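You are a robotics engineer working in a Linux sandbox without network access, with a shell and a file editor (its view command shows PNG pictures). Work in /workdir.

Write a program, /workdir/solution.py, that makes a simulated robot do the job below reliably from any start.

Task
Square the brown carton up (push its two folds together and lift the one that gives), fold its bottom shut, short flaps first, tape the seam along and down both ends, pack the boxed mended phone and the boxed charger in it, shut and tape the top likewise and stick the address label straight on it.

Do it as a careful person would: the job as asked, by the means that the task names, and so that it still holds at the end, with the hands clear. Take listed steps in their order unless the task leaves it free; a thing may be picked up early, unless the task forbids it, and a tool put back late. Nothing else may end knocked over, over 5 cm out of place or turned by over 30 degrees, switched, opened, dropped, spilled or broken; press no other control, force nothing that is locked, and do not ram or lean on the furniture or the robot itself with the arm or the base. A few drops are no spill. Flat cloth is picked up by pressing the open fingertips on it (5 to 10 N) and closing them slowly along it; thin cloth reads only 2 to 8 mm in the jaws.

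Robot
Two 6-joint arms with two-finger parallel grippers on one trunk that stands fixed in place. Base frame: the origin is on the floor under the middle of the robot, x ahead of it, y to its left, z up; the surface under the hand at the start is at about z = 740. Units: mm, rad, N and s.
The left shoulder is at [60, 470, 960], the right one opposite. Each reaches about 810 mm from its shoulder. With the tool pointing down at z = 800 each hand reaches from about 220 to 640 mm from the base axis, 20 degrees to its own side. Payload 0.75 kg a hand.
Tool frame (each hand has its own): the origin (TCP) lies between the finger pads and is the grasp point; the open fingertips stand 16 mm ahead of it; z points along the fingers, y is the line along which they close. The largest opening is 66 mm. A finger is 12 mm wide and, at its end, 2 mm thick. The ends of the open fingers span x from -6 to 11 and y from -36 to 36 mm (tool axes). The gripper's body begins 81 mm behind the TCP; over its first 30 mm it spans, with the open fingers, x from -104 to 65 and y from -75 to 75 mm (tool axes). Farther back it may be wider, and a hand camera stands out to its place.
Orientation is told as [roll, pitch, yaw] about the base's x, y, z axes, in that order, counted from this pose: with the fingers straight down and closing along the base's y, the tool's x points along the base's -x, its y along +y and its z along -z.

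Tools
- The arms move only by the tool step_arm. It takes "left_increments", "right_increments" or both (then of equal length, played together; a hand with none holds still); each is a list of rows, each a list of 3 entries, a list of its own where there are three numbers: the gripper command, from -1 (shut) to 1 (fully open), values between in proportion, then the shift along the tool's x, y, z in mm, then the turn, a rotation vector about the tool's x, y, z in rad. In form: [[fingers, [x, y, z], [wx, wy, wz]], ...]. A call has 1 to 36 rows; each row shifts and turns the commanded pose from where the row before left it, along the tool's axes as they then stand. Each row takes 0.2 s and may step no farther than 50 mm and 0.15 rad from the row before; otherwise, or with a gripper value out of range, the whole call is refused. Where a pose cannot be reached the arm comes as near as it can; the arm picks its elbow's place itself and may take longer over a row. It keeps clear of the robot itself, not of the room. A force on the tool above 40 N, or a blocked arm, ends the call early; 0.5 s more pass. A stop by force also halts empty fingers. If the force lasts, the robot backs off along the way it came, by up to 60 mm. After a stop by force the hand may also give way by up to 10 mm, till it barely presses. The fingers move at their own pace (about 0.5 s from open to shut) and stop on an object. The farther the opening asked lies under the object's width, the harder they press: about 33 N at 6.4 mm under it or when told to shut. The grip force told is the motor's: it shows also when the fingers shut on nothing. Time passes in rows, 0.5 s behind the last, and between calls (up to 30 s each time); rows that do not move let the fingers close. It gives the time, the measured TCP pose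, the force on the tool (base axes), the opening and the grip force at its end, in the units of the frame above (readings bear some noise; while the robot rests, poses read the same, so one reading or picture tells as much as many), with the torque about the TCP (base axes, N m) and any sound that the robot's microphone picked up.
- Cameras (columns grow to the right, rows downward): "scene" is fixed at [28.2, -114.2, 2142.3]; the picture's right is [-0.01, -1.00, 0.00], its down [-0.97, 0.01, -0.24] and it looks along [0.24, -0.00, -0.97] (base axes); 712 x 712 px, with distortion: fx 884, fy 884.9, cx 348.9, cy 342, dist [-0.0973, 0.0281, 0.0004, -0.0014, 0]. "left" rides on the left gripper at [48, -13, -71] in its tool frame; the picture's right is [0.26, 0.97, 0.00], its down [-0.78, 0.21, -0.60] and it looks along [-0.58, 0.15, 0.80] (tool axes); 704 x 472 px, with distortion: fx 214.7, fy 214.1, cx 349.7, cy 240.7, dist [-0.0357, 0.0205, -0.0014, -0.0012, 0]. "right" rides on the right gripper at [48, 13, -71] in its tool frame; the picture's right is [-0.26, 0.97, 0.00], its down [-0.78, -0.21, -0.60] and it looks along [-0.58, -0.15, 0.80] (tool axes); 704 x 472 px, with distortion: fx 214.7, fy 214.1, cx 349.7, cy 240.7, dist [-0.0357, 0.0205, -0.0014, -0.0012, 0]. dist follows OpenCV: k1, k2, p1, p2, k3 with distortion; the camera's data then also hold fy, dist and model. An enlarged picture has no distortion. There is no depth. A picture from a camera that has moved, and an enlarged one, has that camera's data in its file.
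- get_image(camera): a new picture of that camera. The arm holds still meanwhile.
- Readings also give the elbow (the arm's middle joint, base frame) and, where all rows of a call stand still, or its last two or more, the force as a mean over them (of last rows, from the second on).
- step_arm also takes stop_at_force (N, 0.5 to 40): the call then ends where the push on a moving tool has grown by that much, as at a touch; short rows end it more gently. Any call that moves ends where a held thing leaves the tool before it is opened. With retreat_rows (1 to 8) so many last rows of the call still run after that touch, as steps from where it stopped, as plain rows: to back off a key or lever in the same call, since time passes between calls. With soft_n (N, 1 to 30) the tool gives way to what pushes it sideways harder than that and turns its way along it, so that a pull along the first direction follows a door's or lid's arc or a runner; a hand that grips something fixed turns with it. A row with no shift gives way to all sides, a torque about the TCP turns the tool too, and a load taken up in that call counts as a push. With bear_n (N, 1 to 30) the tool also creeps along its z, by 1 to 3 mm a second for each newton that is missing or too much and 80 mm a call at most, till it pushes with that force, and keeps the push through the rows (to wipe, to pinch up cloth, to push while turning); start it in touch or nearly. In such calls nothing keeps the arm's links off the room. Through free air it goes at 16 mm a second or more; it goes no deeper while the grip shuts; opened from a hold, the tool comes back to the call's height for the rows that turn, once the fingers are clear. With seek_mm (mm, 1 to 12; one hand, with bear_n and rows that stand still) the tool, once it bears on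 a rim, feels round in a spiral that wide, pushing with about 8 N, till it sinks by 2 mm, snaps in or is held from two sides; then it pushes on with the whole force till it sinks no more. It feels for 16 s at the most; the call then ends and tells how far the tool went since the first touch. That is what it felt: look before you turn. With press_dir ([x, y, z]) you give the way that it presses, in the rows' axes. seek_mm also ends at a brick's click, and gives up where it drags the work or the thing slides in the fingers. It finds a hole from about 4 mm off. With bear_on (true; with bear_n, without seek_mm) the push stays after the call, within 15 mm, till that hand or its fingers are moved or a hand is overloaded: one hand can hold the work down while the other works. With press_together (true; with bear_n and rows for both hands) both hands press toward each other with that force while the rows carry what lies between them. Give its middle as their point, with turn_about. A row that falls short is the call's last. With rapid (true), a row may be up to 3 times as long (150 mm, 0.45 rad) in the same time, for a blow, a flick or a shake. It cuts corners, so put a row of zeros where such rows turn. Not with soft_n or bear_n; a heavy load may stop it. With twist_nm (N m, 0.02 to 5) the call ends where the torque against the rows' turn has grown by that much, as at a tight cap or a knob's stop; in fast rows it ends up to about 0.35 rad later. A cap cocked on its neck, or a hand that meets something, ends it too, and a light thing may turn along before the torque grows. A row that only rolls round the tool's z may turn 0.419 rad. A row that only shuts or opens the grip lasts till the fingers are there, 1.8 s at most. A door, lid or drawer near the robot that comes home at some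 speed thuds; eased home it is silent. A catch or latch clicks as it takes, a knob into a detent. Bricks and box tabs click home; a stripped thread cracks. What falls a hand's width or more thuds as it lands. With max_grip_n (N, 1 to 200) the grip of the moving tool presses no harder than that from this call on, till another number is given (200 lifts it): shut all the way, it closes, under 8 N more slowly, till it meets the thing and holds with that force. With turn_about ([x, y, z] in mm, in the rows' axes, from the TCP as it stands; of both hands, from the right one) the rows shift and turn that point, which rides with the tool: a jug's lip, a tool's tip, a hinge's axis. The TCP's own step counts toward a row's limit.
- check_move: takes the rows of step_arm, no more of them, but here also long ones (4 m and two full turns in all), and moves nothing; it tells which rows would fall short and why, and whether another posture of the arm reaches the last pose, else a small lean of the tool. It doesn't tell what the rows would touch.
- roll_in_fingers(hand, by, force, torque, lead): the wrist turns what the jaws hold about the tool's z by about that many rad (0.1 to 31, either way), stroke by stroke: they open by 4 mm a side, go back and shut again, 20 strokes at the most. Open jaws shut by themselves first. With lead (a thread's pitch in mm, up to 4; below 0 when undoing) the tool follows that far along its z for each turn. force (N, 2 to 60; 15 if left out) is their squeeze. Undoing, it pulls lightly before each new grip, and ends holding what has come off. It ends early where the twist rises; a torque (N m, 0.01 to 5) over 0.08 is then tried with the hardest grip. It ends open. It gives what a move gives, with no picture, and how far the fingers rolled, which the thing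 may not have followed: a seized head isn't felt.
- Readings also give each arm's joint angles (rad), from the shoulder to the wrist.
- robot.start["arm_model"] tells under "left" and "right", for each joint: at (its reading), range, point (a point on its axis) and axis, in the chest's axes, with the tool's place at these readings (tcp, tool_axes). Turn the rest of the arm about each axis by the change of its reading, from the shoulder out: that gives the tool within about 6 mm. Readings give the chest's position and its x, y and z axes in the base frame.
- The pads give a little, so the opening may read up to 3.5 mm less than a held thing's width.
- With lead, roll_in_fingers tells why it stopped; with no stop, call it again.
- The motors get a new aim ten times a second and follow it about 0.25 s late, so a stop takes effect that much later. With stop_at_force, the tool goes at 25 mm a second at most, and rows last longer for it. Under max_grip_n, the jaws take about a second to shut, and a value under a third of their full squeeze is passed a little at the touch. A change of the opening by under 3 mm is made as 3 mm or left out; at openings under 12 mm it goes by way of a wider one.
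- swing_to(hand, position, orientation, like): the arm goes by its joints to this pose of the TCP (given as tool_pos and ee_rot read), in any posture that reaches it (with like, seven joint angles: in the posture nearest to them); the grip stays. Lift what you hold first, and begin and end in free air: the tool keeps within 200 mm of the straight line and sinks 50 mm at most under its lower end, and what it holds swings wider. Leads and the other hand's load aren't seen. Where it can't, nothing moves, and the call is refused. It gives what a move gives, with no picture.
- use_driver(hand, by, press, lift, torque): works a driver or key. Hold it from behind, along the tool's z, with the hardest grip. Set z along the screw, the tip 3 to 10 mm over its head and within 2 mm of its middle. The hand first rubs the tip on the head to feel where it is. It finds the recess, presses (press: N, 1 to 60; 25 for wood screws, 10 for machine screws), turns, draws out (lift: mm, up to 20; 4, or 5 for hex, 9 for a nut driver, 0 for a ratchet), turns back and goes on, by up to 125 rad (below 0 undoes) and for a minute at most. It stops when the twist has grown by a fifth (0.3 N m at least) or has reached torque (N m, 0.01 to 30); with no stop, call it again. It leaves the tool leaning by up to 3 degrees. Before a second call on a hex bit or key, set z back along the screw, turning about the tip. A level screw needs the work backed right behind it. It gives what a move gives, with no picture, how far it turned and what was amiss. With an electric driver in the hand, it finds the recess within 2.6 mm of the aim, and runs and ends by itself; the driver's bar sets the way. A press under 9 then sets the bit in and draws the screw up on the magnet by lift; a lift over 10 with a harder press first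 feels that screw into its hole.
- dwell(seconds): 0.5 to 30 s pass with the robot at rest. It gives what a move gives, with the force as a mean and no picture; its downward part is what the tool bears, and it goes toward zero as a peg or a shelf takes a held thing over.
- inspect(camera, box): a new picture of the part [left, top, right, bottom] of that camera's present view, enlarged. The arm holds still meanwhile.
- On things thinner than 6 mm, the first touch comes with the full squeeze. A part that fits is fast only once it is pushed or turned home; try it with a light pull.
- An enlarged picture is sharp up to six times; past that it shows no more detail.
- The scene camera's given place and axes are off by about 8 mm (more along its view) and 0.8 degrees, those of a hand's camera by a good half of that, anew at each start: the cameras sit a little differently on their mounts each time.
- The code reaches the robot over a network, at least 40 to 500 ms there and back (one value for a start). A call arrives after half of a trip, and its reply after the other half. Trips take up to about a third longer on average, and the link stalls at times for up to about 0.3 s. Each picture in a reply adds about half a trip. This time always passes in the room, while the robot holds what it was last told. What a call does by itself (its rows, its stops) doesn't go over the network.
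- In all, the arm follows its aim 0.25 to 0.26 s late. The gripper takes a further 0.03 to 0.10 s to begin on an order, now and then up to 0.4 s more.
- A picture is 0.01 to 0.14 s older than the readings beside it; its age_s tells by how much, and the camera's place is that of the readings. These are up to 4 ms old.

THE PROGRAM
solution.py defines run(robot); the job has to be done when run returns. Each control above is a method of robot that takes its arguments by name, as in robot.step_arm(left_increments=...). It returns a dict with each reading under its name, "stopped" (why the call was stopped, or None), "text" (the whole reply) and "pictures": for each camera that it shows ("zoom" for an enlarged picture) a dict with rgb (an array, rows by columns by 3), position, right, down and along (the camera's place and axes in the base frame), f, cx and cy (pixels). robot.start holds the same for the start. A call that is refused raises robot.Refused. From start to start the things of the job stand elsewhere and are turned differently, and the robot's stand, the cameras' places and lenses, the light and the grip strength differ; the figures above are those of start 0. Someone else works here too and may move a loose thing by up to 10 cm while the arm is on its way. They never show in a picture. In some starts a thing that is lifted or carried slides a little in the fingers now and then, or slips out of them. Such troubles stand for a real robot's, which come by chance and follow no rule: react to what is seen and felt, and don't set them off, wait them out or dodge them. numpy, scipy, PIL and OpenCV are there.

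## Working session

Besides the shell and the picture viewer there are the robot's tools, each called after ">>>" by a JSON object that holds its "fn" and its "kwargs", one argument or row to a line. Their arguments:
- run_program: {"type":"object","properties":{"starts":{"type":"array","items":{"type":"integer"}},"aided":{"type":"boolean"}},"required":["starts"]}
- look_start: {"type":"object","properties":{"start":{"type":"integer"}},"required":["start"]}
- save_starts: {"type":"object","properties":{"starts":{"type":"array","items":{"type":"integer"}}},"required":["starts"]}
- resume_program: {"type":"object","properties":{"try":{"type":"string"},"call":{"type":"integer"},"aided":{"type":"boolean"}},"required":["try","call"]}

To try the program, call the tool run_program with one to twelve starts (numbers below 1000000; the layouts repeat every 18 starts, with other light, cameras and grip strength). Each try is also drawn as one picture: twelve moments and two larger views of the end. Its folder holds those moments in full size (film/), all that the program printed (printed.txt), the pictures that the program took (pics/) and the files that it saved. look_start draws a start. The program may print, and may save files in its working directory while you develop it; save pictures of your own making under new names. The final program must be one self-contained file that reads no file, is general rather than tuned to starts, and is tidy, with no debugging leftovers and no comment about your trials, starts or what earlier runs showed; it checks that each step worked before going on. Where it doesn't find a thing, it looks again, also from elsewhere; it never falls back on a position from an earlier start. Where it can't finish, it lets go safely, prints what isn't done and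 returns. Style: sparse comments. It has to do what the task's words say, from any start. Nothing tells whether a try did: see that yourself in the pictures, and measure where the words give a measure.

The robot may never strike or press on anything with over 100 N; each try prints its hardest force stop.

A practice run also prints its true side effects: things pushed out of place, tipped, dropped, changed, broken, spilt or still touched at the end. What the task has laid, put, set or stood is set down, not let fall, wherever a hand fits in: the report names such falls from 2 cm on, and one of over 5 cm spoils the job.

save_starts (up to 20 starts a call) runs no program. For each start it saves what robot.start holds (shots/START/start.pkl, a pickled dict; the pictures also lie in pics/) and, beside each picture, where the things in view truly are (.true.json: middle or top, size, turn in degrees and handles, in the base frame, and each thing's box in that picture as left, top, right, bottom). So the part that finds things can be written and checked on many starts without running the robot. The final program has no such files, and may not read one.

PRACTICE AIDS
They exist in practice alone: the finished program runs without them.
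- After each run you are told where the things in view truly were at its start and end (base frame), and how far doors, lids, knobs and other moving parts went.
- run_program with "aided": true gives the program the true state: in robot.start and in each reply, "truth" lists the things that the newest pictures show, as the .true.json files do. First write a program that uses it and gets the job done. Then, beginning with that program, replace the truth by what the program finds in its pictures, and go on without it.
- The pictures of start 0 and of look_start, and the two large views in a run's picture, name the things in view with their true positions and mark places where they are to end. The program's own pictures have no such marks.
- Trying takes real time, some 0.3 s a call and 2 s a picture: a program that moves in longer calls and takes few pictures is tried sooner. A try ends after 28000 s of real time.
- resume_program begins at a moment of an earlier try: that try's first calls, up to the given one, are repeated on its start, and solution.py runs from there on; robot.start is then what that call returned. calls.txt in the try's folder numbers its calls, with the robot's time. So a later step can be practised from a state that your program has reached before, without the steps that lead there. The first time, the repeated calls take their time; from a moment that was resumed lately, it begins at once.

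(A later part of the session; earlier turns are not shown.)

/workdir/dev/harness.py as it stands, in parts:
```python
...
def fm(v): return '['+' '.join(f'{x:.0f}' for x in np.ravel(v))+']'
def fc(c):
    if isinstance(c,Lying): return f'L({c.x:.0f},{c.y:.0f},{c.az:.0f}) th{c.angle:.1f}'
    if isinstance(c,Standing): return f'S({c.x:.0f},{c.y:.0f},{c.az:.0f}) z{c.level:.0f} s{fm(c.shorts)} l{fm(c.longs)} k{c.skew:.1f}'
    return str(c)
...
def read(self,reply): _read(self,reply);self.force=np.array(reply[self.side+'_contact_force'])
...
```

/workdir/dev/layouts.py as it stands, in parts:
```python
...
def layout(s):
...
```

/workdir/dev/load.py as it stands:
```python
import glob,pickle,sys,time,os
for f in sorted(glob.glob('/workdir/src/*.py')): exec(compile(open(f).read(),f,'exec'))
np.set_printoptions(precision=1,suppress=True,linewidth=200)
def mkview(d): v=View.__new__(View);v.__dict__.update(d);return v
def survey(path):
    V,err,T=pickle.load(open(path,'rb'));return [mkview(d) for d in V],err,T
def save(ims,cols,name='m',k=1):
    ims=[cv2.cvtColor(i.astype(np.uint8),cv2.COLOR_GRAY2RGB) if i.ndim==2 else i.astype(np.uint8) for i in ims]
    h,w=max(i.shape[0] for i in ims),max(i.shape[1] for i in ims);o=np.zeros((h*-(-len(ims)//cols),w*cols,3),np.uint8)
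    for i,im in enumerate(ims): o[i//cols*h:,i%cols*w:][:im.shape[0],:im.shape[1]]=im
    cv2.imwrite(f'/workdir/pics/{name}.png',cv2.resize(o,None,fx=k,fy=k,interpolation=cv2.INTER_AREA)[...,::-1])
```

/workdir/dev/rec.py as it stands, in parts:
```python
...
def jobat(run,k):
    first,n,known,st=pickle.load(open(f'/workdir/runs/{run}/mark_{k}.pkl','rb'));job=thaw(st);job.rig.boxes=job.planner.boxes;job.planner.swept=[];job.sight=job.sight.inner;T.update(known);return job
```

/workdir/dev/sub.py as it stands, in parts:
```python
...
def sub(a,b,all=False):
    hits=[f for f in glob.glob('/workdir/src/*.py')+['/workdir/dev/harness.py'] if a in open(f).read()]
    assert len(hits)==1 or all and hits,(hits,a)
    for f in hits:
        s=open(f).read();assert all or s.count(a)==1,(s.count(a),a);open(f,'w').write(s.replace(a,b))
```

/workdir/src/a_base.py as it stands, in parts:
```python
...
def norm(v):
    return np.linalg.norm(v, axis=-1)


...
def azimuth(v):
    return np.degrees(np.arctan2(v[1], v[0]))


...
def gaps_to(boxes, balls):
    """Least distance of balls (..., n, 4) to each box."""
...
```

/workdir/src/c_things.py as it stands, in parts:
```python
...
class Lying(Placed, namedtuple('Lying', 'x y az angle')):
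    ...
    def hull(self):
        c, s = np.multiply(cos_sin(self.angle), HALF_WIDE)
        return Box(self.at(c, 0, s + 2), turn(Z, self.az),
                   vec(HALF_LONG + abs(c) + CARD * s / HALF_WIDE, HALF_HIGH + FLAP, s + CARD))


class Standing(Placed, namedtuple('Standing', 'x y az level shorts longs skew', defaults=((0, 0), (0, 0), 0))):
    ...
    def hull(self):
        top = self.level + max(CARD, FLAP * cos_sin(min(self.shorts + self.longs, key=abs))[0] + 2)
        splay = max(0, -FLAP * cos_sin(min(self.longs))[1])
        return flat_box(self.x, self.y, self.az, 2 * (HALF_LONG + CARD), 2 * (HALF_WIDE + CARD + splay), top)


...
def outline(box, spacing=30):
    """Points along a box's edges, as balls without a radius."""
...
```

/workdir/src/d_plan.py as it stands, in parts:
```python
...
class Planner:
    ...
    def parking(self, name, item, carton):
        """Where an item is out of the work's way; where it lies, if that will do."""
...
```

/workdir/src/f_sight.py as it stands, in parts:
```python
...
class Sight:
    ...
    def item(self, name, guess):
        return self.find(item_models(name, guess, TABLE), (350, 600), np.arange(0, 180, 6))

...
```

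```bash
cd /workdir; cat src/a_base.py
```

```text
"""Erect, tape, pack and label the brown carton. Units: mm, N, degrees (joints: rad)."""
from collections import namedtuple
from contextlib import suppress
from copy import copy
from itertools import product

import cv2
import numpy as np
from scipy.optimize import least_squares
from scipy.spatial.transform import Rotation


class Failed(Exception):
    """A step did not work."""


class Refused(Failed):
    """The robot did not begin a move."""


# ---------------------------------------------------------------- geometry

X, Y, Z = np.eye(3)
ZERO = np.zeros(3)
TABLE = 740.0
TIP = 16.0

Pose = namedtuple('Pose', 'p R grip push', defaults=(None, ZERO))
Box = namedtuple('Box', 'centre R half')


def vec(*a):
    return np.array(a, float)


def norm(v):
    return np.linalg.norm(v, axis=-1)


def unit(v):
    return v / norm(v)[..., None]


def cos_sin(deg):
    return np.cos(np.radians(deg)), np.sin(np.radians(deg))


def heading(deg):
    return vec(*cos_sin(deg), 0)


def azimuth(v):
    return np.degrees(np.arctan2(v[1], v[0]))


def wrap(a, period=360):
    return (a + period / 2) % period - period / 2


def across(v):
    return vec(-v[1], v[0], 0)


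def from_rotvec(w):
    return cv2.Rodrigues(np.array(w, float))[0]


def rotvec(R):
    return Rotation.from_matrix(R).as_rotvec()


def turn(axis, deg):
    return from_rotvec(axis * np.radians(deg))


def lean(towards, deg):
    c, s = cos_sin(deg)
    return towards * s - Z * c


def hand(along, closing, mount):
    """Tool axes from the fingers' direction, their closing line and the side of the mount."""
    z = unit(along)
    y = unit(closing - z * (closing @ z))
    x = vec(y[1] * z[2] - y[2] * z[1], y[2] * z[0] - y[0] * z[2], y[0] * z[1] - y[1] * z[0])
    sign = 1 if x @ mount < 0 else -1
    return np.array([x * sign, y * sign, z]).T


def tip(point, R, grip=None, push=ZERO):
    return Pose(point - R[:, 2] * TIP, R, grip, push)


def moved(pose, shift):
    return Pose(pose.p + shift, pose.R, pose.grip)


def flat_box(x, y, az, length, width, top):
    return Box(vec(x, y, (TABLE + top) / 2), turn(Z, az), vec(length, width, top - TABLE) / 2)


def gaps_to(boxes, balls):
    """Least distance of balls (..., n, 4) to each box."""
    out = []
    for box in boxes:
        d = np.abs((balls[..., :3] - box.centre) @ box.R) - box.half
        out.append((norm(np.maximum(d, 0)) + np.minimum(d.max(-1), 0) - balls[..., 3]).min(-1))
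    return np.stack(out, -1)


# -------------------------------------------------------------- kinematics

SIDES = ('left', 'right')
SHOULDER = {'left': vec(60, 470, 960), 'right': vec(60, -470, 960)}
JOINTS = [0, 1, 3, 4, 5, 6]
JOINT_SIGN = {'left': vec(-1, 1, 1, -1, 1, -1), 'right': np.ones(6)}
LOW = vec(-3.054, -1.815, 0.36, -3.054, -1.832, -3.054)
HIGH = vec(3.054, 1.221, 3.106, 3.054, 2.199, 3.054)
BENT = LOW + vec(0, 0, 0.14, 0, 0, 0)  # a stretched elbow follows its aim badly
UPPER_ARM, FOREARM, HAND = vec(59.55, 0, 300), 300.0, 199.8
DOWN = np.diag([-1.0, 1, -1])


def spin(axis, angle):
    i, j = (axis + 1) % 3, (axis + 2) % 3
    R = np.zeros(np.shape(angle) + (3, 3))
    R[..., axis, axis] = 1
    R[..., i, i] = R[..., j, j] = np.cos(angle)
    R[..., j, i] = np.sin(angle)
    R[..., i, j] = -R[..., j, i]
    return R


def chain(side, q):
    """Tool place and axes, elbow, wrist and joint axes."""
    frames = [spin(2, q[..., 0])]
    for k, axis in enumerate((1, 1, 2, 1, 2), 1):
        frames.append(frames[-1] @ spin(axis, q[..., k]))
    elbow = SHOULDER[side] + frames[1] @ UPPER_ARM
    wrist = elbow + frames[2][..., 2] * FOREARM
    axes = [R[..., k] for R, k in zip(frames, (2, 1, 1, 2, 1, 2))]
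    return wrist + axes[5] * HAND, frames[5], elbow, wrist, axes


def forward(side, q):
    return chain(side, q)[:2]


def inverse(side, p, R):
    """Joint angles for both wrist postures; out of reach, the elbow is stretched."""
    w = p - R[..., 2] * HAND - SHOULDER[side]
    upper, offset = norm(UPPER_ARM), np.arctan2(UPPER_ARM[0], UPPER_ARM[2])
    bend = np.arccos(np.clip((norm(w) ** 2 - upper ** 2 - FOREARM ** 2) / (2 * upper * FOREARM), -1, 1))
    q0 = np.arctan2(w[..., 1], w[..., 0])
    q1 = (np.arctan2(norm(w[..., :2]), w[..., 2]) - offset
          - np.arctan2(FOREARM * np.sin(bend), upper + FOREARM * np.cos(bend)))
    M = np.swapaxes(spin(2, q0) @ spin(1, q1 + bend + offset), -1, -2) @ R
    q = np.stack([q0, q1, bend + offset, np.arctan2(M[..., 1, 2], M[..., 0, 2]),
                  np.arccos(np.clip(M[..., 2, 2], -1, 1)), np.arctan2(M[..., 2, 1], -M[..., 2, 0])], -1)
    return np.array([q, wrap(q * vec(1, 1, 1, 1, -1, 1) + vec(0, 0, 0, 1, 0, 1) * np.pi, 2 * np.pi)])


def nearest(postures, near):
    postures = near + wrap(postures - near, 2 * np.pi)
    return postures[np.abs(postures - near).sum(1).argmin()]


def joint_margin(q):
    return np.minimum(np.minimum(q - LOW, HIGH - q).min(-1), np.abs(q[..., 4]) + 0.1)


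def joint_torques(side, q, weight=0.0, push=ZERO, point=ZERO):
    """Torques from the links' own weight, and from a load and a push at a point of the tool."""
    p, R, elbow, wrist, axes = chain(side, q)
    axes = np.array(axes)
    pivots = np.array([SHOULDER[side]] * 2 + [elbow] + [wrist] * 3)

    def torque(place, force):
        return (np.cross(place - pivots, force) * axes).sum(1) / 1000

    links = ((7.85, (SHOULDER[side] + elbow) / 2, 2), (8.83, (elbow + wrist) / 2, 3), (8.83, wrist + R[:, 2] * 90, 6))
    own = sum(torque(place, -Z * n) * (np.arange(6) < carriers) for n, place, carriers in links)
    return own, torque(p + R @ point * 0.38, -Z * weight) + torque(p + R @ point, -push)


def sag(side, q, *load):
    """Where the soft joints come to rest off their aim, after falling and after rising."""
    own, extra = joint_torques(side, q, *load)
    return (vec(36, 154, 50, 60, 70, 50) + own * vec(0, 35, 28, 120, 65, 0) + extra * vec(40, 75, 50, 90, 100, 100)) / 1e4, \
        (-vec(34, 85, 133, 40, 50, 50) + own * vec(0, 15, 30, 110, 60, 0) + extra * vec(40, 20, 30, 120, 100, 100)) / 1e4


def hand_balls(gap):
    fingers = [(0, s * (gap / 2 + y), z, r) for s in (-1, 1)
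               for y, z, r in ((1, 10, 7), (5, -5, 12), (9, -25, 19), (13, -50, 27))]
    rail = [(0, y, -88, 24) for y in (-58, -30, 0, 30, 58)]
    rest = [(42, 0, -84, 30), (-87, 0, -116, 38), (-45, 0, -120, 32)] + [(0, 0, z, 42) for z in (-125, -160, -200)]
    return np.array(fingers + rail + rest, float)


class Arm:
    """One arm: its calibration, its readings and what it was last told."""

    def __init__(self, side):
        self.side = side
        self.offsets, self.shift = np.zeros(6), np.zeros(3)
        self.rising = np.full(6, 0.5)
        self.empty()

    def empty(self):
        self.weight, self.point, self.load = 0.0, Z * TIP, None

    def read(self, reply):
        def value(name):
            return np.array(reply[f'{self.side}_{name}'], float)

        self.told = value('tool_pos'), Rotation.from_euler('xyz', value('ee_rot')).as_matrix() @ DOWN
        self.q = nearest(inverse(self.side, *self.told), value('joint angles')[JOINTS] * JOINT_SIGN[self.side])
        self.p, self.R = self.forward(self.q)
        self.torque, self.gap = value('ft_torque'), float(value('finger_gap'))

    def forward(self, q):
        p, R = forward(self.side, q + self.offsets)
        return p + self.shift, R

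    def inverse(self, pose, near):
        return nearest(inverse(self.side, pose.p - self.shift, pose.R) - self.offsets, near)

    def reach(self, pose, near):
        """Joint angles within their stops; where that needs it, the hand leans about its working point."""
        def miss(q):
            p, R = self.forward(q)
            return np.r_[p - pose.p + (R - pose.R) @ self.point, 40 * rotvec(pose.R.T @ R)]

        q = self.inverse(pose, near)
        if (q < BENT).any() or (q > HIGH).any():
            q = least_squares(miss, np.clip(q, BENT + 0.1, HIGH - 0.1), bounds=(BENT, HIGH)).x
        if norm(miss(q)) > 9 or np.abs(q - near).max() > 0.5:
            raise Failed(f'the {self.side} arm cannot reach {pose.p.round()}')
        return q

    def along(self, way):
        """Joint angles along a way, for both wrist postures."""
        q = inverse(self.side, np.array([w.p for w in way]) - self.shift, np.array([w.R for w in way]))
        return np.unwrap(q - self.offsets, axis=1)

    def balls(self, q, grip=None, load=None):
        p, R, elbow, wrist, _ = chain(self.side, q + self.offsets)
        own = hand_balls(33 * ((self.aim.grip if grip is None else grip) + 1))
        if load is not None:
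            own = np.vstack([hand_balls(45), load])
        t = np.linspace(0, 0.86, 7)[:, None]
        elbow, wrist = elbow[..., None, :], wrist[..., None, :]
        centres = np.concatenate([own[:, :3] @ np.swapaxes(R, -1, -2) + p[..., None, :], elbow + (wrist - elbow) * t,
                                  elbow + (SHOULDER[self.side] - elbow) * t[1:5]], -2) + self.shift
        radii = np.r_[own[:, 3], [38] * 7, [45] * 4]
        return np.concatenate([centres, np.broadcast_to(radii[:, None], centres.shape[:-1] + (1,))], -1)

    def strain(self, q):
        """The torque on the shoulder, which gives way at about 12.5 N m."""
        p, R, elbow, wrist, axes = chain(self.side, q)
        places = zip((3.92, 8.34, 4.41, 8.83, self.weight), (SHOULDER[self.side], elbow, wrist, wrist + R[..., 2] * 90, p))
        return (np.cross(sum(n * (place - SHOULDER[self.side]) for n, place in places), -Z) * axes[1]).sum(-1) / 1000

    def lag(self):
        """How far the working point is from where it was sent."""
        return self.p + self.R @ self.point - self.aim.p - self.aim.R @ self.point


# ------------------------------------------------------------------ motion

PARK = {'left': vec(0.55, -0.8, 2.0, 0, 1.5, 0), 'right': vec(-0.55, -0.8, 2.0, 0, 1.5, 0)}
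LEVER = vec(550, 500, 400, 150, 220, 110)
PLATFORM = Box(vec(-200, 0, 783), np.eye(3), vec(377, 700, 50))
TABLE_TOP = Box(vec(500, 0, TABLE - 100), np.eye(3), vec(900, 1500, 100))


class Rig:
    """Moves the arms, making up for the give in their joints and keeping them off known things."""

    def __init__(self, robot):
        self.robot = robot
        self.arm = {side: Arm(side) for side in SIDES}
        self.boxes, self.hull = {'platform': PLATFORM}, TABLE_TOP
        self.heard = ''
        self.read(robot.start)
        for arm in self.arm.values():
            arm.command, arm.aim, arm.q_aim = arm.told, Pose(arm.p, arm.R, 1.0), arm.q

    def read(self, reply):
        if 'left_tool_pos' in reply:
            for arm in self.arm.values():
                arm.read(reply)
        self.heard += f" {reply.get('heard') or ''}"
        return reply

    def call(self, name, **arguments):
        try:
            return self.read(getattr(self.robot, name)(**arguments))
        except self.robot.Refused as refusal:
            raise Refused(f'{name} was refused: {refusal}')

    def hears(self, sound):
        """Whether the sound was heard since the last time of asking."""
        heard, self.heard = self.heard, ''
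        return sound in heard

    def dwell(self, seconds):
        self.call('dwell', seconds=seconds)

    def fingers(self, side, grip, force=200):
        arm = self.arm[side]
        arm.aim = arm.aim._replace(grip=grip)
        self.call('step_arm', max_grip_n=force, **{side + '_increments': [[grip, [0, 0, 0], [0, 0, 0]]]})
        return arm.gap

    def swing(self, side, q):
        arm = self.arm[side]
        p, R = forward(side, q)
        like = np.zeros(7)
        like[JOINTS] = q * JOINT_SIGN[side]
        reply = self.call('swing_to', hand=side, position=p.tolist(), like=like.tolist(),
                          orientation=Rotation.from_matrix(R @ DOWN).as_euler('xyz').tolist())
        arm.rising = np.clip(0.5 + (q - arm.q_aim) / 0.002, 0, 1)
        arm.command, arm.aim, arm.q_aim = (p, R), Pose(*arm.forward(q), arm.aim.grip), q
        self.check(reply, [side])

    def check(self, reply, sides):
        if reply['stopped']:
            for side, arm in self.arm.items():
                if side in sides or arm.aim.push.any():
                    arm.command, arm.aim, arm.q_aim = None, Pose(arm.p, arm.R, arm.aim.grip), arm.q
            raise Failed(reply['stopped'])

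    def rows(self, side, path):
        """For each pose of a path: the row to send, and the arm's state after it."""
        arm = self.arm[side]
        q, rising, (p, R) = arm.q_aim, arm.rising, arm.command
        out = []
        for pose in path:
            before, q = q, arm.reach(pose, q)
            rising = np.clip(rising + (q - before) / 0.002, 0, 1)
            after_fall, after_rise = sag(side, q, arm.weight, pose.push, arm.point)
            p_next, R_next = forward(side, q - after_fall - (after_rise - after_fall) * rising)
            shift, twist = R.T @ (p_next - p), rotvec(R.T @ R_next)
            shift, twist = shift * 49.9 / max(49.9, norm(shift)), twist * 0.1499 / max(0.1499, norm(twist))
            p, R = p + R @ shift, R @ from_rotvec(twist)
            out.append(([float(pose.grip), shift.tolist(), twist.tolist()], ((p, R), pose, q, rising)))
        return out

    def play(self, paths, **options):
        for side in paths:
            if self.arm[side].command is None:
                self.swing(side, self.arm[side].q)
        rows = {side: self.rows(side, path) for side, path in paths.items()}
        size = 4 if any(self.arm[side].weight > 3 for side in paths) else 36
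        for i in range(0, min(map(len, rows.values())), size):
            parts = {side: rows[side][i:i + size] for side in rows}
            reply = self.call('step_arm', **{side + '_increments': [row for row, _ in part]
                                             for side, part in parts.items()}, **options)
            self.check(reply, paths)
            for side, part in parts.items():
                arm = self.arm[side]
                arm.command, arm.aim, arm.q_aim, arm.rising = part[-1][1]

    def follow(self, ways, step=30, twist=0.11, **options):
        """Straight moves through each hand's poses; the hands keep in time with each other."""
        paths = {side: [self.arm[side].aim] for side in ways}
        joints = {side: self.arm[side].q_aim for side in ways}
        for goals in zip(*ways.values()):
            legs = {side: (paths[side][-1], goal) for side, goal in zip(ways, goals)}
            count = max(max(norm(b.p - a.p) / step, norm(rotvec(a.R.T @ b.R)) / twist, norm(b.push - a.push) / 4, 1)
                        for a, b in legs.values())
            for _ in range(4):
                parts = {side: between(a, b, int(np.ceil(count))) for side, (a, b) in legs.items()}
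                angles = {side: [joints[side]] for side in ways}
                for side, part in parts.items():
                    for pose in part:
                        angles[side].append(self.arm[side].inverse(pose, angles[side][-1]))
                jump = max(np.abs(np.diff(q, axis=0)).max() for q in angles.values())
                if jump < 0.2:
                    break
                count = np.ceil(count) * min(jump / 0.17, 2)
            for side in ways:
                paths[side] += parts[side]
                joints[side] = angles[side][-1]
        self.play({side: path[1:] for side, path in paths.items()}, **options)

    def go(self, side, *way, **options):
        self.follow({side: way}, **options)

    def both(self, *pairs, **options):
        self.follow(dict(zip(SIDES, zip(*pairs))), **options)

    def glide(self, goals):
        """Moves in a straight line of the joint angles."""
        for count in range(2, 200):
            t = np.linspace(0, 1, count + 1)[:, None]
            lines = {side: self.arm[side].q_aim * (1 - t) + q * t for side, q in goals.items()}
            poses = {side: self.arm[side].forward(q) for side, q in lines.items()}
            if (all(np.abs(q[1] - q[0]).max() < 0.14 for q in lines.values()) and
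                    all(norm(np.diff(p, axis=0)).max() < 38 and norm(rotvec(R[1:] @ R[:-1].transpose(0, 2, 1))).max() < 0.12
                        for p, R in poses.values())):
                break
        self.play({side: [Pose(p, R, self.arm[side].aim.grip) for p, R in zip(*poses[side])][1:] for side in goals})

    def clearance(self, side):
        arm, other = self.arm[side], self.arm[SIDES[side == 'left']]
        obstacle = other.balls(other.q_aim, load=other.load)
        boxes = [TABLE_TOP, self.hull, *self.boxes.values()]

        def gaps(q):
            balls = arm.balls(q, load=arm.load)
            apart = norm(balls[..., None, :3] - obstacle[:, :3]) - balls[..., None, 3] - obstacle[:, 3]
            return np.concatenate([gaps_to(boxes, balls), np.stack([apart.min((-1, -2)), 100 * (12 - arm.strain(q))], -1)], -1)
        return gaps

    def route(self, side, goal, margin):
        """Joint angles to pass on a free way to the goal, if there is one."""
        arm, gaps = self.arm[side], self.clearance(side)
        start = arm.q_aim
        ends = [(q, gaps(q) - 3) for q in (start, goal)]

        def free(a, b):
            stops = [a] + wrist_flip(a, b) + [b]
            q = np.vstack([np.linspace(i, j, int(norm((j - i) * LEVER) / 14) + 2) for i, j in zip(stops, stops[1:])])
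            need = np.min([gap + margin / 200 * norm((q - end) * LEVER)[:, None] for end, gap in ends], 0)
            need = np.minimum(need, margin)
            return all((gaps(q[k::4]) >= need[k::4]).all() for k in range(min(4, len(q))))

        def shortened(way):
            k = next(k for k in range(len(way) - 1, 0, -1) if k == 1 or free(way[0], way[k]))
            return [way[k]] + (shortened(way[k:]) if k < len(way) - 1 else [])

        for rise in (0, 40, 90, 140):
            poses = between(*[Pose(*arm.forward(q)) for q in (start, goal)], 4)
            way = [arm.inverse(moved(pose, Z * rise), start + (goal - start) * t)
                   for pose, t in zip([Pose(*arm.forward(start))] + poses, np.linspace(0, 1, 5))]
            way = [start] + way * (rise > 0) + [goal]
            if (not rise or joint_margin(np.array(way[1:-1])).min() > 0.05) and all(map(free, way, way[1:])):
                return shortened(way)
        random = np.random.default_rng(0)
        trees, found = ([[start]], [[goal]]), []
        for i in range(900):
            k = i % 2
            branch = trees[k][random.integers(len(trees[k]))]
            if random.random() < 0.5:
                p, R = arm.forward(branch[-1])
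                p = p + random.normal(0, 50, 3) + Z * random.uniform(0, 130) - R[:, 2] * random.uniform(0, 90)
                q = arm.inverse(Pose(p, R), branch[-1])
            else:
                q = branch[-1] + ((goal, start)[k] - branch[-1]) * random.random() + random.normal(0, 130, 6) / LEVER
            if joint_margin(q) < 0.05 or abs(q[4]) < 0.3 or not free(branch[-1], q):
                continue
            trees[k].append(branch + [q])
            other = min(trees[1 - k], key=lambda b: norm((b[-1] - q) * LEVER))
            if free(q, other[-1]):
                found.append((branch + [q] + other[::-1])[::1 - 2 * k])
            if len(found) > 2 or found and i > 200:
                break
        return found and shortened(min(found, key=lambda w: norm(np.diff(w, axis=0) * LEVER).sum()))

    def travel(self, side, goal):
        arm = self.arm[side]
        if arm.command is not None and np.abs(goal - arm.q_aim).max() < 1e-3:
            return
        way = self.route(side, goal, 30) or self.route(side, goal, 15) or self.route(side, goal, 4)
        if not way:
            raise Failed(f'no free way for the {side} arm')
        for q in way:
            flip = wrist_flip(arm.q_aim, q)
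            if flip:
                self.glide({side: flip[0]})
                self.swing(side, flip[1])
            self.glide({side: q})
        with suppress(Refused):  # brings the robot's own aim back in line with ours
            self.swing(side, goal)

    def enter(self, side, way):
        """Goes to a way's first pose, in a posture from which all of the way is in reach."""
        arm = self.arm[side]
        q = max(arm.along(way), key=lambda q: min(joint_margin(q).min(), 0.25) - 0.01 * np.abs(q[0] - arm.q_aim).sum())
        q = list(map(arm.reach, way, q))
        if way[0].grip is not None and way[0].grip != arm.aim.grip and arm.load is None:
            self.fingers(side, way[0].grip)
        self.travel(side, q[0])

    def enter_both(self, pairs):
        for side, way in zip(SIDES, zip(*pairs)):
            self.enter(side, way)

    def park(self, *sides):
        for side in sides or SIDES:
            self.travel(side, PARK[side])


def wrist_flip(a, b):
    """Rows cannot take the wrist through its stretched pose: the ends of a swing through it, if the way needs one."""
    if a[4] * b[4] >= 0:
        return []
    q = a + (b - a) * a[4] / (a[4] - b[4])
    return [q + vec(0, 0, 0, 0, 0.25, 0) * np.sign(end[4]) for end in (a, b)]


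def between(a, b, count):
    twist = rotvec(a.R.T @ b.R)
    return [Pose(a.p + (b.p - a.p) * t, a.R @ from_rotvec(twist * t), a.grip if b.grip is None else b.grip,
                 a.push + (b.push - a.push) * t) for t in np.arange(1, count + 1) / count]
```

```bash
cd /workdir; grep -n "others = " src/d_plan.py; cat > dev/parks.py <<'E'
exec(open('rec.py').read())
L={}
for f in sorted(glob.glob('/workdir/runs/*/mark_1.pkl')):
    run=f.split('/')[-2]
    if int(run[:3])>=103: L[run]=run
for run in sys.argv[1:] or L:
    job=jobat(run,1);lay=job.planner.layout;h=lay.flat.hull()
    print(run,int(run.split('start')[1])%18,fc(lay.flat),*[f"{n} {fm(lay.items[n].centre[:2])}->{fm(b.centre[:2])} gap {gaps_to([h],outline(b,10))[0]:.0f} |" for n,b in job.places.items()],flush=True)
E
cd dev; python3 parks.py
```

```text
166:        others = [box for other, box in self.boxes.items() if other != name] + [hull]
182:        others = [box for other, box in self.boxes.items() if other != name]
103_start35 17 L(437,-139,-92) th1.5 charger [350 77]->[420 195] gap 181 | phone [255 91]->[285 210] gap 197 |
103_start36 0 L(404,-110,-108) th2.1 charger [455 204]->[455 204] gap 158 | phone [279 124]->[285 225] gap 168 |
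103_start37 1 L(366,-158,-73) th2.2 charger [376 29]->[375 210] gap 191 | phone [498 190]->[498 190] gap 138 |
103_start38 2 L(419,48,-93) th1.8 charger [433 240]->[420 300] gap 101 | phone [244 255]->[270 330] gap 94 |
103_start39 3 L(482,-31,-90) th2.4 charger [498 265]->[498 265] gap 137 | phone [383 276]->[390 285] gap 183 |
103_start40 4 L(505,-58,-83) th1.6 charger [384 104]->[315 180] gap 108 | phone [351 246]->[345 255] gap 160 |
103_start41 5 L(359,-87,-102) th2.4 charger [297 109]->[270 180] gap 95 | phone [312 249]->[315 270] gap 200 |
103_start42 6 L(400,-191,-90) th2.3 charger [383 159]->[270 180] gap 236 | phone [296 17]->[405 165] gap 191 |
103_start43 7 L(364,-163,-84) th2.3 charger [447 114]->[525 225] gap 233 | phone [337 74]->[405 195] gap 181 |
103_start44 8 L(350,-244,-78) th-0.7 charger [285 -36]->[270 165] gap 260 | phone [370 79]->[420 150] gap 207 |
103_start45 9 L(374,-125,-92) th1.6 charger [453 107]->[465 195] gap 171 | phone [309 135]->[330 240] gap 201 |
103_start46 10 L(284,-138,-93) th2.1 charger [279 43]->[540 270] gap 301 | phone [294 149]->[300 225] gap 227 |
104_start42 6 L(400,-191,-90) th2.4 charger [383 159]->[270 180] gap 236 | phone [295 17]->[405 165] gap 191 |
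104_start47 11 L(464,-137,-112) th1.7 charger [432 197]->[432 197] gap 139 | phone [312 164]->[285 210] gap 200 |
104_start48 12 L(428,-228,-98) th1.2 charger [476 -43]->[510 75] gap 162 | phone [348 72]->[510 165] gap 259 |
104_start49 13 L(357,-23,-78) th2.4 charger [351 252]->[405 360] gap 225 | phone [227 230]->[270 330] gap 217 |
104_start50 14 L(315,-59,-101) th2.7 charger [284 234]->[420 240] gap 166 | phone [273 125]->[285 285] gap 188 |
104_start51 15 L(511,-141,-91) th0.7 charger [419 201]->[450 375] gap 362 | phone [449 64]->[465 195] gap 171 |
104_start52 16 L(435,-0,-96) th2.0 charger [272 305]->[525 360] gap 217 | phone [260 165]->[270 315] gap 170 |
104_start53 17 L(436,-140,-92) th2.4 charger [350 76]->[405 180] gap 166 | phone [254 90]->[285 210] gap 197 |
106_start101 11 L(466,-136,-112) th1.2 charger [434 197]->[434 197] gap 139 | phone [313 165]->[285 210] gap 200 |
110_start54 0 L(402,-109,-108) th3.5 charger [454 205]->[450 210] gap 175 | phone [278 124]->[285 225] gap 168 |
110_start55 1 L(365,-156,-73) th1.9 charger [374 31]->[375 210] gap 189 | phone [496 192]->[496 192] gap 138 |
110_start56 2 L(417,48,-94) th2.5 charger [432 241]->[420 285] gap 85 | phone [243 256]->[270 330] gap 93 |
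110_start57 3 L(483,-28,-90) th2.1 charger [499 267]->[499 267] gap 136 | phone [385 277]->[390 315] gap 211 |
111_start58 4 L(503,-56,-83) th2.7 charger [382 106]->[315 180] gap 105 | phone [347 249]->[345 255] gap 158 |
111_start59 5 L(358,-86,-102) th1.9 charger [295 109]->[450 270] gap 210 | phone [311 254]->[311 254] gap 184 |
111_start60 6 L(401,-192,-90) th2.1 charger [383 158]->[435 165] gap 203 | phone [296 16]->[285 165] gap 224 |
111_start61 7 L(361,-164,-84) th3.3 charger [446 112]->[525 225] gap 235 | phone [336 73]->[405 195] gap 183 |
111_start62 8 L(349,-244,-78) th1.2 charger [286 -34]->[255 165] gap 261 | phone [371 80]->[465 165] gap 253 |
111_start63 9 L(374,-124,-92) th2.4 charger [453 108]->[480 180] gap 148 | phone [309 137]->[330 240] gap 199 |
111_start64 10 L(282,-140,-93) th1.8 charger [278 41]->[540 255] gap 291 | phone [292 146]->[300 225] gap 229 |
111_start65 11 L(466,-136,-112) th1.6 charger [434 197]->[434 197] gap 139 | phone [313 163]->[285 210] gap 201 |
111_start66 12 L(428,-226,-98) th1.6 charger [476 -40]->[420 330] gap 409 | phone [347 75]->[510 165] gap 257 |
111_start67 13 L(357,-21,-78) th2.5 charger [350 255]->[270 225] gap 101 | phone [226 232]->[270 330] gap 214 |
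```

```bash
cd /workdir; cat dev/sub.py; python3 - <<'E'
import sys
sys.path.insert(0,'dev')
from sub import sub
sub("""        others = [box for other, box in self.boxes.items() if other != name]
        if gaps_to([item], self.room)""","""        others = [box for other, box in self.boxes.items() if other != name] + [self.layout.flat.hull()]
        if gaps_to([item], self.room)""")
sub("""            if norm(item.centre - place.centre) < 15:
                continue
""","""            if norm(item.centre - place.centre) < 15 and abs(item.R[:, 0] @ place.R[:, 1]) < 0.25:
                continue
""")
E
cat > dev/t58.py <<'E'
exec(open('rec.py').read())
job=jobat('111_start58',1);P=job.planner
print({n:(fm(b.centre),round(azimuth(b.R[:,0]))) for n,b in P.layout.items.items()},{n:(fm(b.centre),round(azimuth(b.R[:,0]))) for n,b in job.places.items()})
t=time.time();b=P.parking('charger',P.layout.items['charger'],job.spots.pack);print(fm(b.centre),azimuth(b.R[:,0]),time.time()-t)
E
cd dev; python3 t58.py
```

```text
import glob
def sub(a,b,all=False):
    hits=[f for f in glob.glob('/workdir/src/*.py')+['/workdir/dev/harness.py'] if a in open(f).read()]
    assert len(hits)==1 or all and hits,(hits,a)
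    for f in hits:
        s=open(f).read();assert all or s.count(a)==1,(s.count(a),a);open(f,'w').write(s.replace(a,b))
{'charger': ('[382 106 755]', 89), 'phone': ('[347 249 765]', 93)} {'charger': ('[315 180 755]', 60), 'phone': ('[345 255 765]', -30)}
[315 180 755] 59.99999999999999 2.3963961601257324
```

View /workdir/runs/111_start59/film.png

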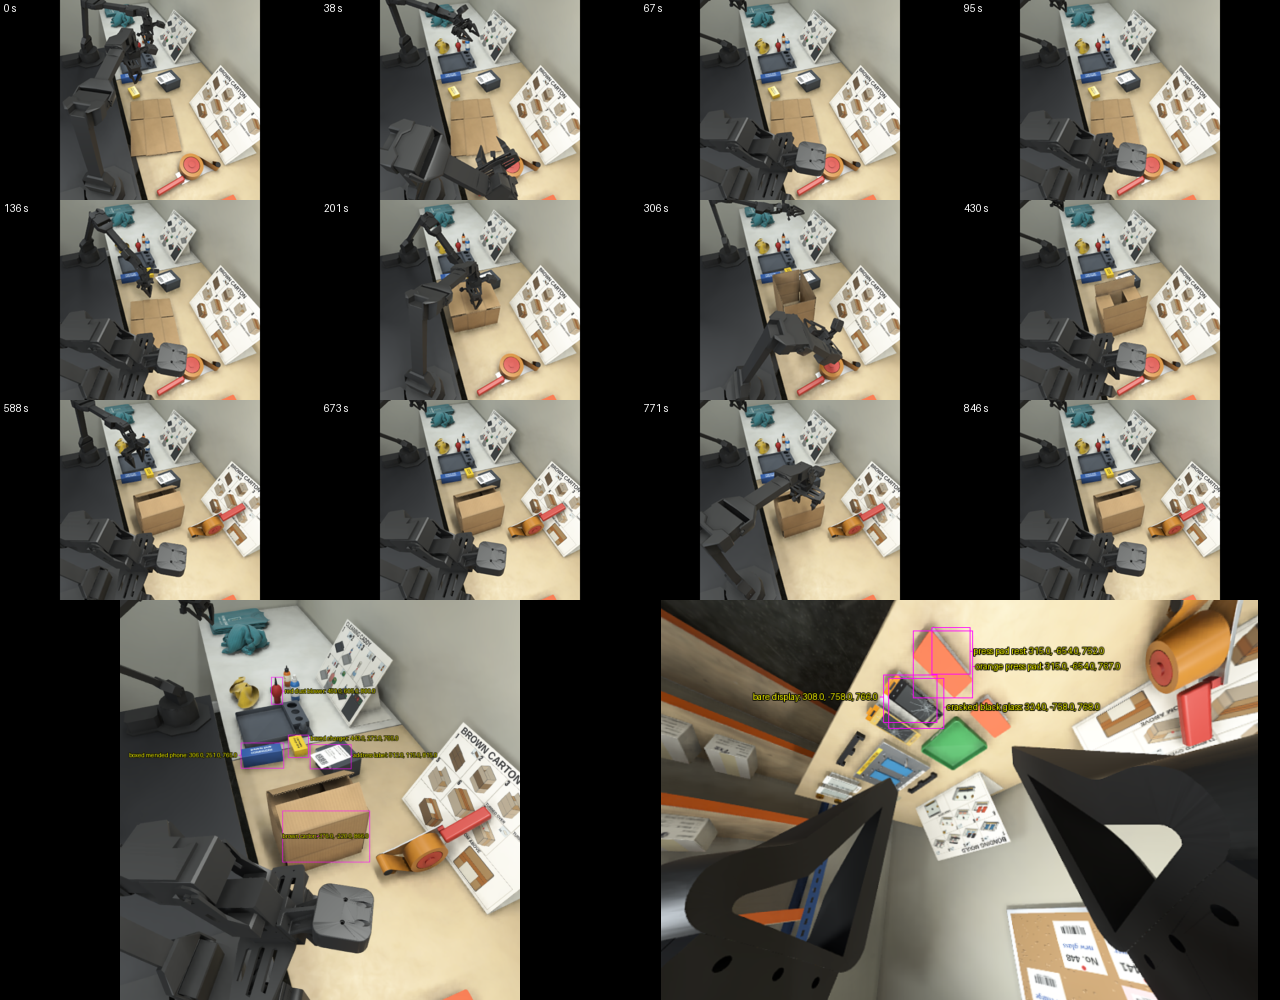

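```bash
cd /workdir; grep -n -A45 "==== STEP 7" runs/111_start59/log.txt | cut -c1-170; ls runs/111_start59/pics | grep -v json | tail -75 | head -30 | tr '\n' ' '; cat dev/gunfit.py; cat dev/hang.py
```

```text
148:205 ==== STEP 7 tape the bottom
149-206 SEE gun [394 -474 769] 11 n1 t0 sc0.56 true[394 -471 769] 10 tilt0 0.1s
150-207 SEE carton S(380,-150,2) z916 s[95 93] l[54 53] k3.0 sc0.71 err[3 -2 0] true k2.6 1.0s
151-208 step 1 t502 l[226 571 1141] e[-1 -1 -1] F[-1 1 -1] Ty-0.07 g66.0  
152-209 step 35 t510 l[325 -144 996] e[-1 0 4] F[-4 10 -2] Ty0.01 g66.0  
153-211 SEE confirm carton[71] 0.1s
154-212 step 8 t514 l[325 -143 935] e[-1 1 0] F[1 -4 15] Ty-0.17 g66.0  
155-213 step 1 t515 r[219 -573 1137] e[-1 1 -2] F[-1 0 -2] Ty-0.14 g65.6  
156-214 step 10 t518 r[356 -497 850] e[-1 1 1] F[1 -0 2] Ty0.13 g65.6  
157-216 SEE confirm gun[49] 0.0s
158-217 step 6 t521 r[356 -498 768] e[-1 -0 -1] F[2 1 2] Ty0.12 g65.6  
159-218 step 1 t523 r[356 -498 767] e[-1 -0 -2] F[1 -1 5] Ty0.11 g21.8  
160-219 step 15 t527 r[396 -468 872] e[-2 -1 -3] F[1 -0 -1] Ty0.08 g21.8  
161-220 step 20 t532 r[418 -364 1102] e[-0 -0 -5] F[-1 -1 -7] Ty0.14 g21.8  
162-221 SEE held_gun [1 0 1 0 -0 0] sc0.65 true[0 -0 3 -0 0 -0] roller err[-1 -4 1] 0.5s
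163-222 step 4 t535 r[512 -289 1143] e[74 76 35] F[2 -0 0] Ty-0.02 g0.0 thud stopped in row 4 (right hand): the held thing left the tool; the commanded pose is now the me
164-222 FAILED stopped in row 4 (right hand): the held thing left the tool; the commanded pose is now the measured one check:333<play:361<play:2509<glide:405<travel:475<e
165-224 step 9 t538 l[324 -143 1015] e[-1 -1 -1] F[-4 12 -3] Ty-0.06 g66.0  
166-226 step 10 t542 r[513 -290 1224] e[1 -1 2] F[-1 -0 -3] Ty-0.02 g0.0  
167-227 step 35 t550 l[229 572 1145] e[3 0 3] F[3 1 4] Ty-0.11 g66.0  
168-229 step 21 t556 r[218 -574 1140] e[-2 0 1] F[2 -2 4] Ty-0.15 g0.0  
169-234 step 1 t564 r[218 -573 1138] e[-2 1 -1] F[-1 -0 1] Ty0.05 g66.0  
170-235 step 8 t566 r[408 -456 1010] e[3 2 1] F[-4 -0 -1] Ty0.17 g66.0  
171-239 step 8 t577 r[220 -574 1139] e[0 0 -0] F[2 -0 2] Ty-0.12 g66.0  
172-241 step 13 t581 l[374 266 1009] e[-1 1 0] F[-4 2 -2] Ty0.13 g66.0  
173-245 step 5 t585 l[342 94 991] e[-0 -1 -1] F[-3 5 -1] Ty0.07 g66.0  
174-249 step 21 t594 l[225 572 1143] e[-1 1 1] F[3 1 3] Ty-0.09 g66.0  
175-251 step 14 t598 r[372 -247 1006] e[-1 2 -2] F[-4 -2 -0] Ty0.11 g66.0  
176-255 step 7 t602 r[376 -479 1012] e[-0 0 3] F[5 0 1] Ty-0.12 g66.0  
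177-258 SEE gun None 21.0s
178-258 FAILED the gun was not found find:1678<gun:1732<g:2596<find_gun:2240<restore_gun:2252<tape:2361<<lambda>:1843<step:2623
179-259 step 8 t612 r[376 -479 1087] e[-0 0 -2] F[-4 1 -4] Ty-0.15 g66.0  
180-260 step 6 t614 r[220 -573 1142] e[0 1 3] F[2 -0 5] Ty0.13 g66.0  
181-265 step 8 t624 r[408 -461 1010] e[3 -2 1] F[-5 -1 -1] Ty0.17 g66.0  
182-269 step 8 t634 r[220 -576 1139] e[-0 -2 0] F[2 -1 4] Ty-0.16 g66.0  
183-271 step 13 t638 l[376 266 1008] e[0 1 -1] F[-5 2 -2] Ty0.13 g66.0  
184-275 step 5 t641 l[344 95 996] e[1 -1 3] F[-3 5 -1] Ty0.05 g66.0  
185-279 step 21 t650 l[226 570 1142] e[-1 -1 -0] F[4 0 3] Ty-0.15 g66.0  
186-281 step 14 t655 r[374 -248 1006] e[1 1 -2] F[-4 -4 -3] Ty0.01 g66.0  
187-285 step 7 t659 r[377 -478 1010] e[0 2 1] F[5 -0 1] Ty-0.05 g66.0  
188-288 SEE gun None 20.0s
189-288 FAILED the gun was not found find:1678<gun:1732<g:2596<find_gun:2240<restore_gun:2252<tape:2361<<lambda>:1843<step:2623
190-289 step 8 t669 r[377 -480 1086] e[0 -1 -3] F[-4 -0 -4] Ty-0.13 g66.0  
191-290 step 6 t671 r[221 -571 1141] e[1 3 3] F[1 -2 4] Ty0.06 g66.0  
192-295 step 8 t680 r[406 -462 1012] e[1 -3 4] F[-4 -0 -2] Ty0.14 g66.0  
193-299 step 8 t691 r[220 -575 1139] e[-0 -1 1] F[2 -1 4] Ty-0.13 g66.0  
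205_zoom.png 215_zoom.png 216_zoom.png 223_zoom.png 240_zoom.png 241_zoom.png 242_zoom.png 247_zoom.png 252_zoom.png 257_right.png 268_zoom.png 269_scene.png 270_zoom.png 274_right.png 275_zoom.png 280_left.png 281_zoom.png 284_left.png 285_zoom.png 291_right.png 292_zoom.png 295_right.png 296_zoom.png 300_zoom.png 301_scene.png 302_zoom.png 305_right.png 306_zoom.png 311_left.png 312_zoom.png exec(open('off2.py').read())
job=jobat('110_start56',10)
rs=records('110_start56',['gun'],range(10,11))
r=rs[2];s=sight(r);s.rig.boxes=dict(job.rig.boxes);s.rig.hull=job.rig.hull
true=Frame(vec(350,-332,769)-turn(Z,-29)@GUN_MIDDLE,turn(Z,-29))
ims=[]
s.table['scene']=None
pic=s.edges(r['views'][1],'gun');points=grid(vec(410,-130,TABLE),(110,280),10);s.table['scene']=np.median(pic.at(points[pic.sees(points)]),0)
models=[gun_model(rs[1]['result'],*rest) for rest in GUN_RESTS]
for k in (1,2,3,4):
    v=r['views'][k];pic=s.edges(v,'gun');m=gun_model(true,*GUN_RESTS[0]);f=s.fit(m,pic)
    print(k,v.camera,'true fit',f.x.round(),m.x,round(f.score,2),round(f.weight,1),'raw',round(fitted(m,pic).score,2))
    if k in(1,3):
        t=time.time();found=s.likeliest(models,pic,lambda model:s.patches(model,pic,(500,500)),np.arange(0,360,3))
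        print([(models.index(a),b.x.round(),round(b.score,2),round(b.weight)) for a,b in found[:5]],time.time()-t)
        print([ (len(p),p.mean(0).round()) for p in s.patches(models[0],pic,(500,500))])
    ims.append(cv2.resize(draw(pic,m.shape(m.make(*f.x))),(600,int(600*v.size[1]/v.size[0]))))
H=max(i.shape[0] for i in ims);ims=[np.pad(i,((0,H-i.shape[0]),(0,0),(0,0))) for i in ims]
cv2.imwrite('/workdir/pics/m.png',np.vstack([np.hstack(ims[:2]),np.hstack(ims[2:])])[...,::-1])
pic=s.edges(r['views'][1],'gun');m=models[0]
for places in s.patches(m,pic,(500,500))[:2]:
    out=search(pic,lambda *x:m.shape(m.make(*x)),places,m.x[2]+np.arange(0,360,3))
    print(np.round(out),[(f.x.round(),round(f.score,2)) for f in [s.fit(m,pic,x) for x in out]])
F=pic.directions(vec(386,-342,789));im=np.dstack([128+200*F[...,0],128+200*F[...,1],norm(F)*300]).clip(0,255).astype(np.uint8)
cv2.imwrite('/workdir/pics/m.png',cv2.resize(np.hstack([im[180:420,450:712],pic.view.rgb[180:420,450:712,::-1]]),None,fx=2.2,fy=2.2))
print(s.rig.hull,s.rig.boxes.keys())
_go=Rig.go
def lead_gun(self,way,width,force,_orig=Job.lead_gun):
    rig=self.rig
    def go(side,*w,**o):
        if len(w)<8: return _go(rig,side,*w,**o)
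        for k,p in enumerate(w):
            _go(rig,side,p,**o)
            if k in (0,1,3,4,5,6): continue
            rig.call('get_image',camera='right');t=NOW.get('red tape gun')
            if t:
                c,h=vec(*t['centre']),vec(*t['handles'][0]);s=self.gun_home.R[:,0];d=c-h;a=self.right
                log('HANG',k,'centre',fm(c),'lean fwd',round(np.degrees(np.arctan2(d@s,-d[2]))),'side',round(np.degrees(np.arctan2(d@across(s),-d[2]))),'dist',round(norm(c-a.p)),'tilt',round(np.degrees(np.arctan2(a.R[:,2]@s,-a.R[2,2]))))
    rig.go=go
    try: _orig(self,way,width,force)
    finally: del rig.go
Job.lead_gun=lead_gun
```

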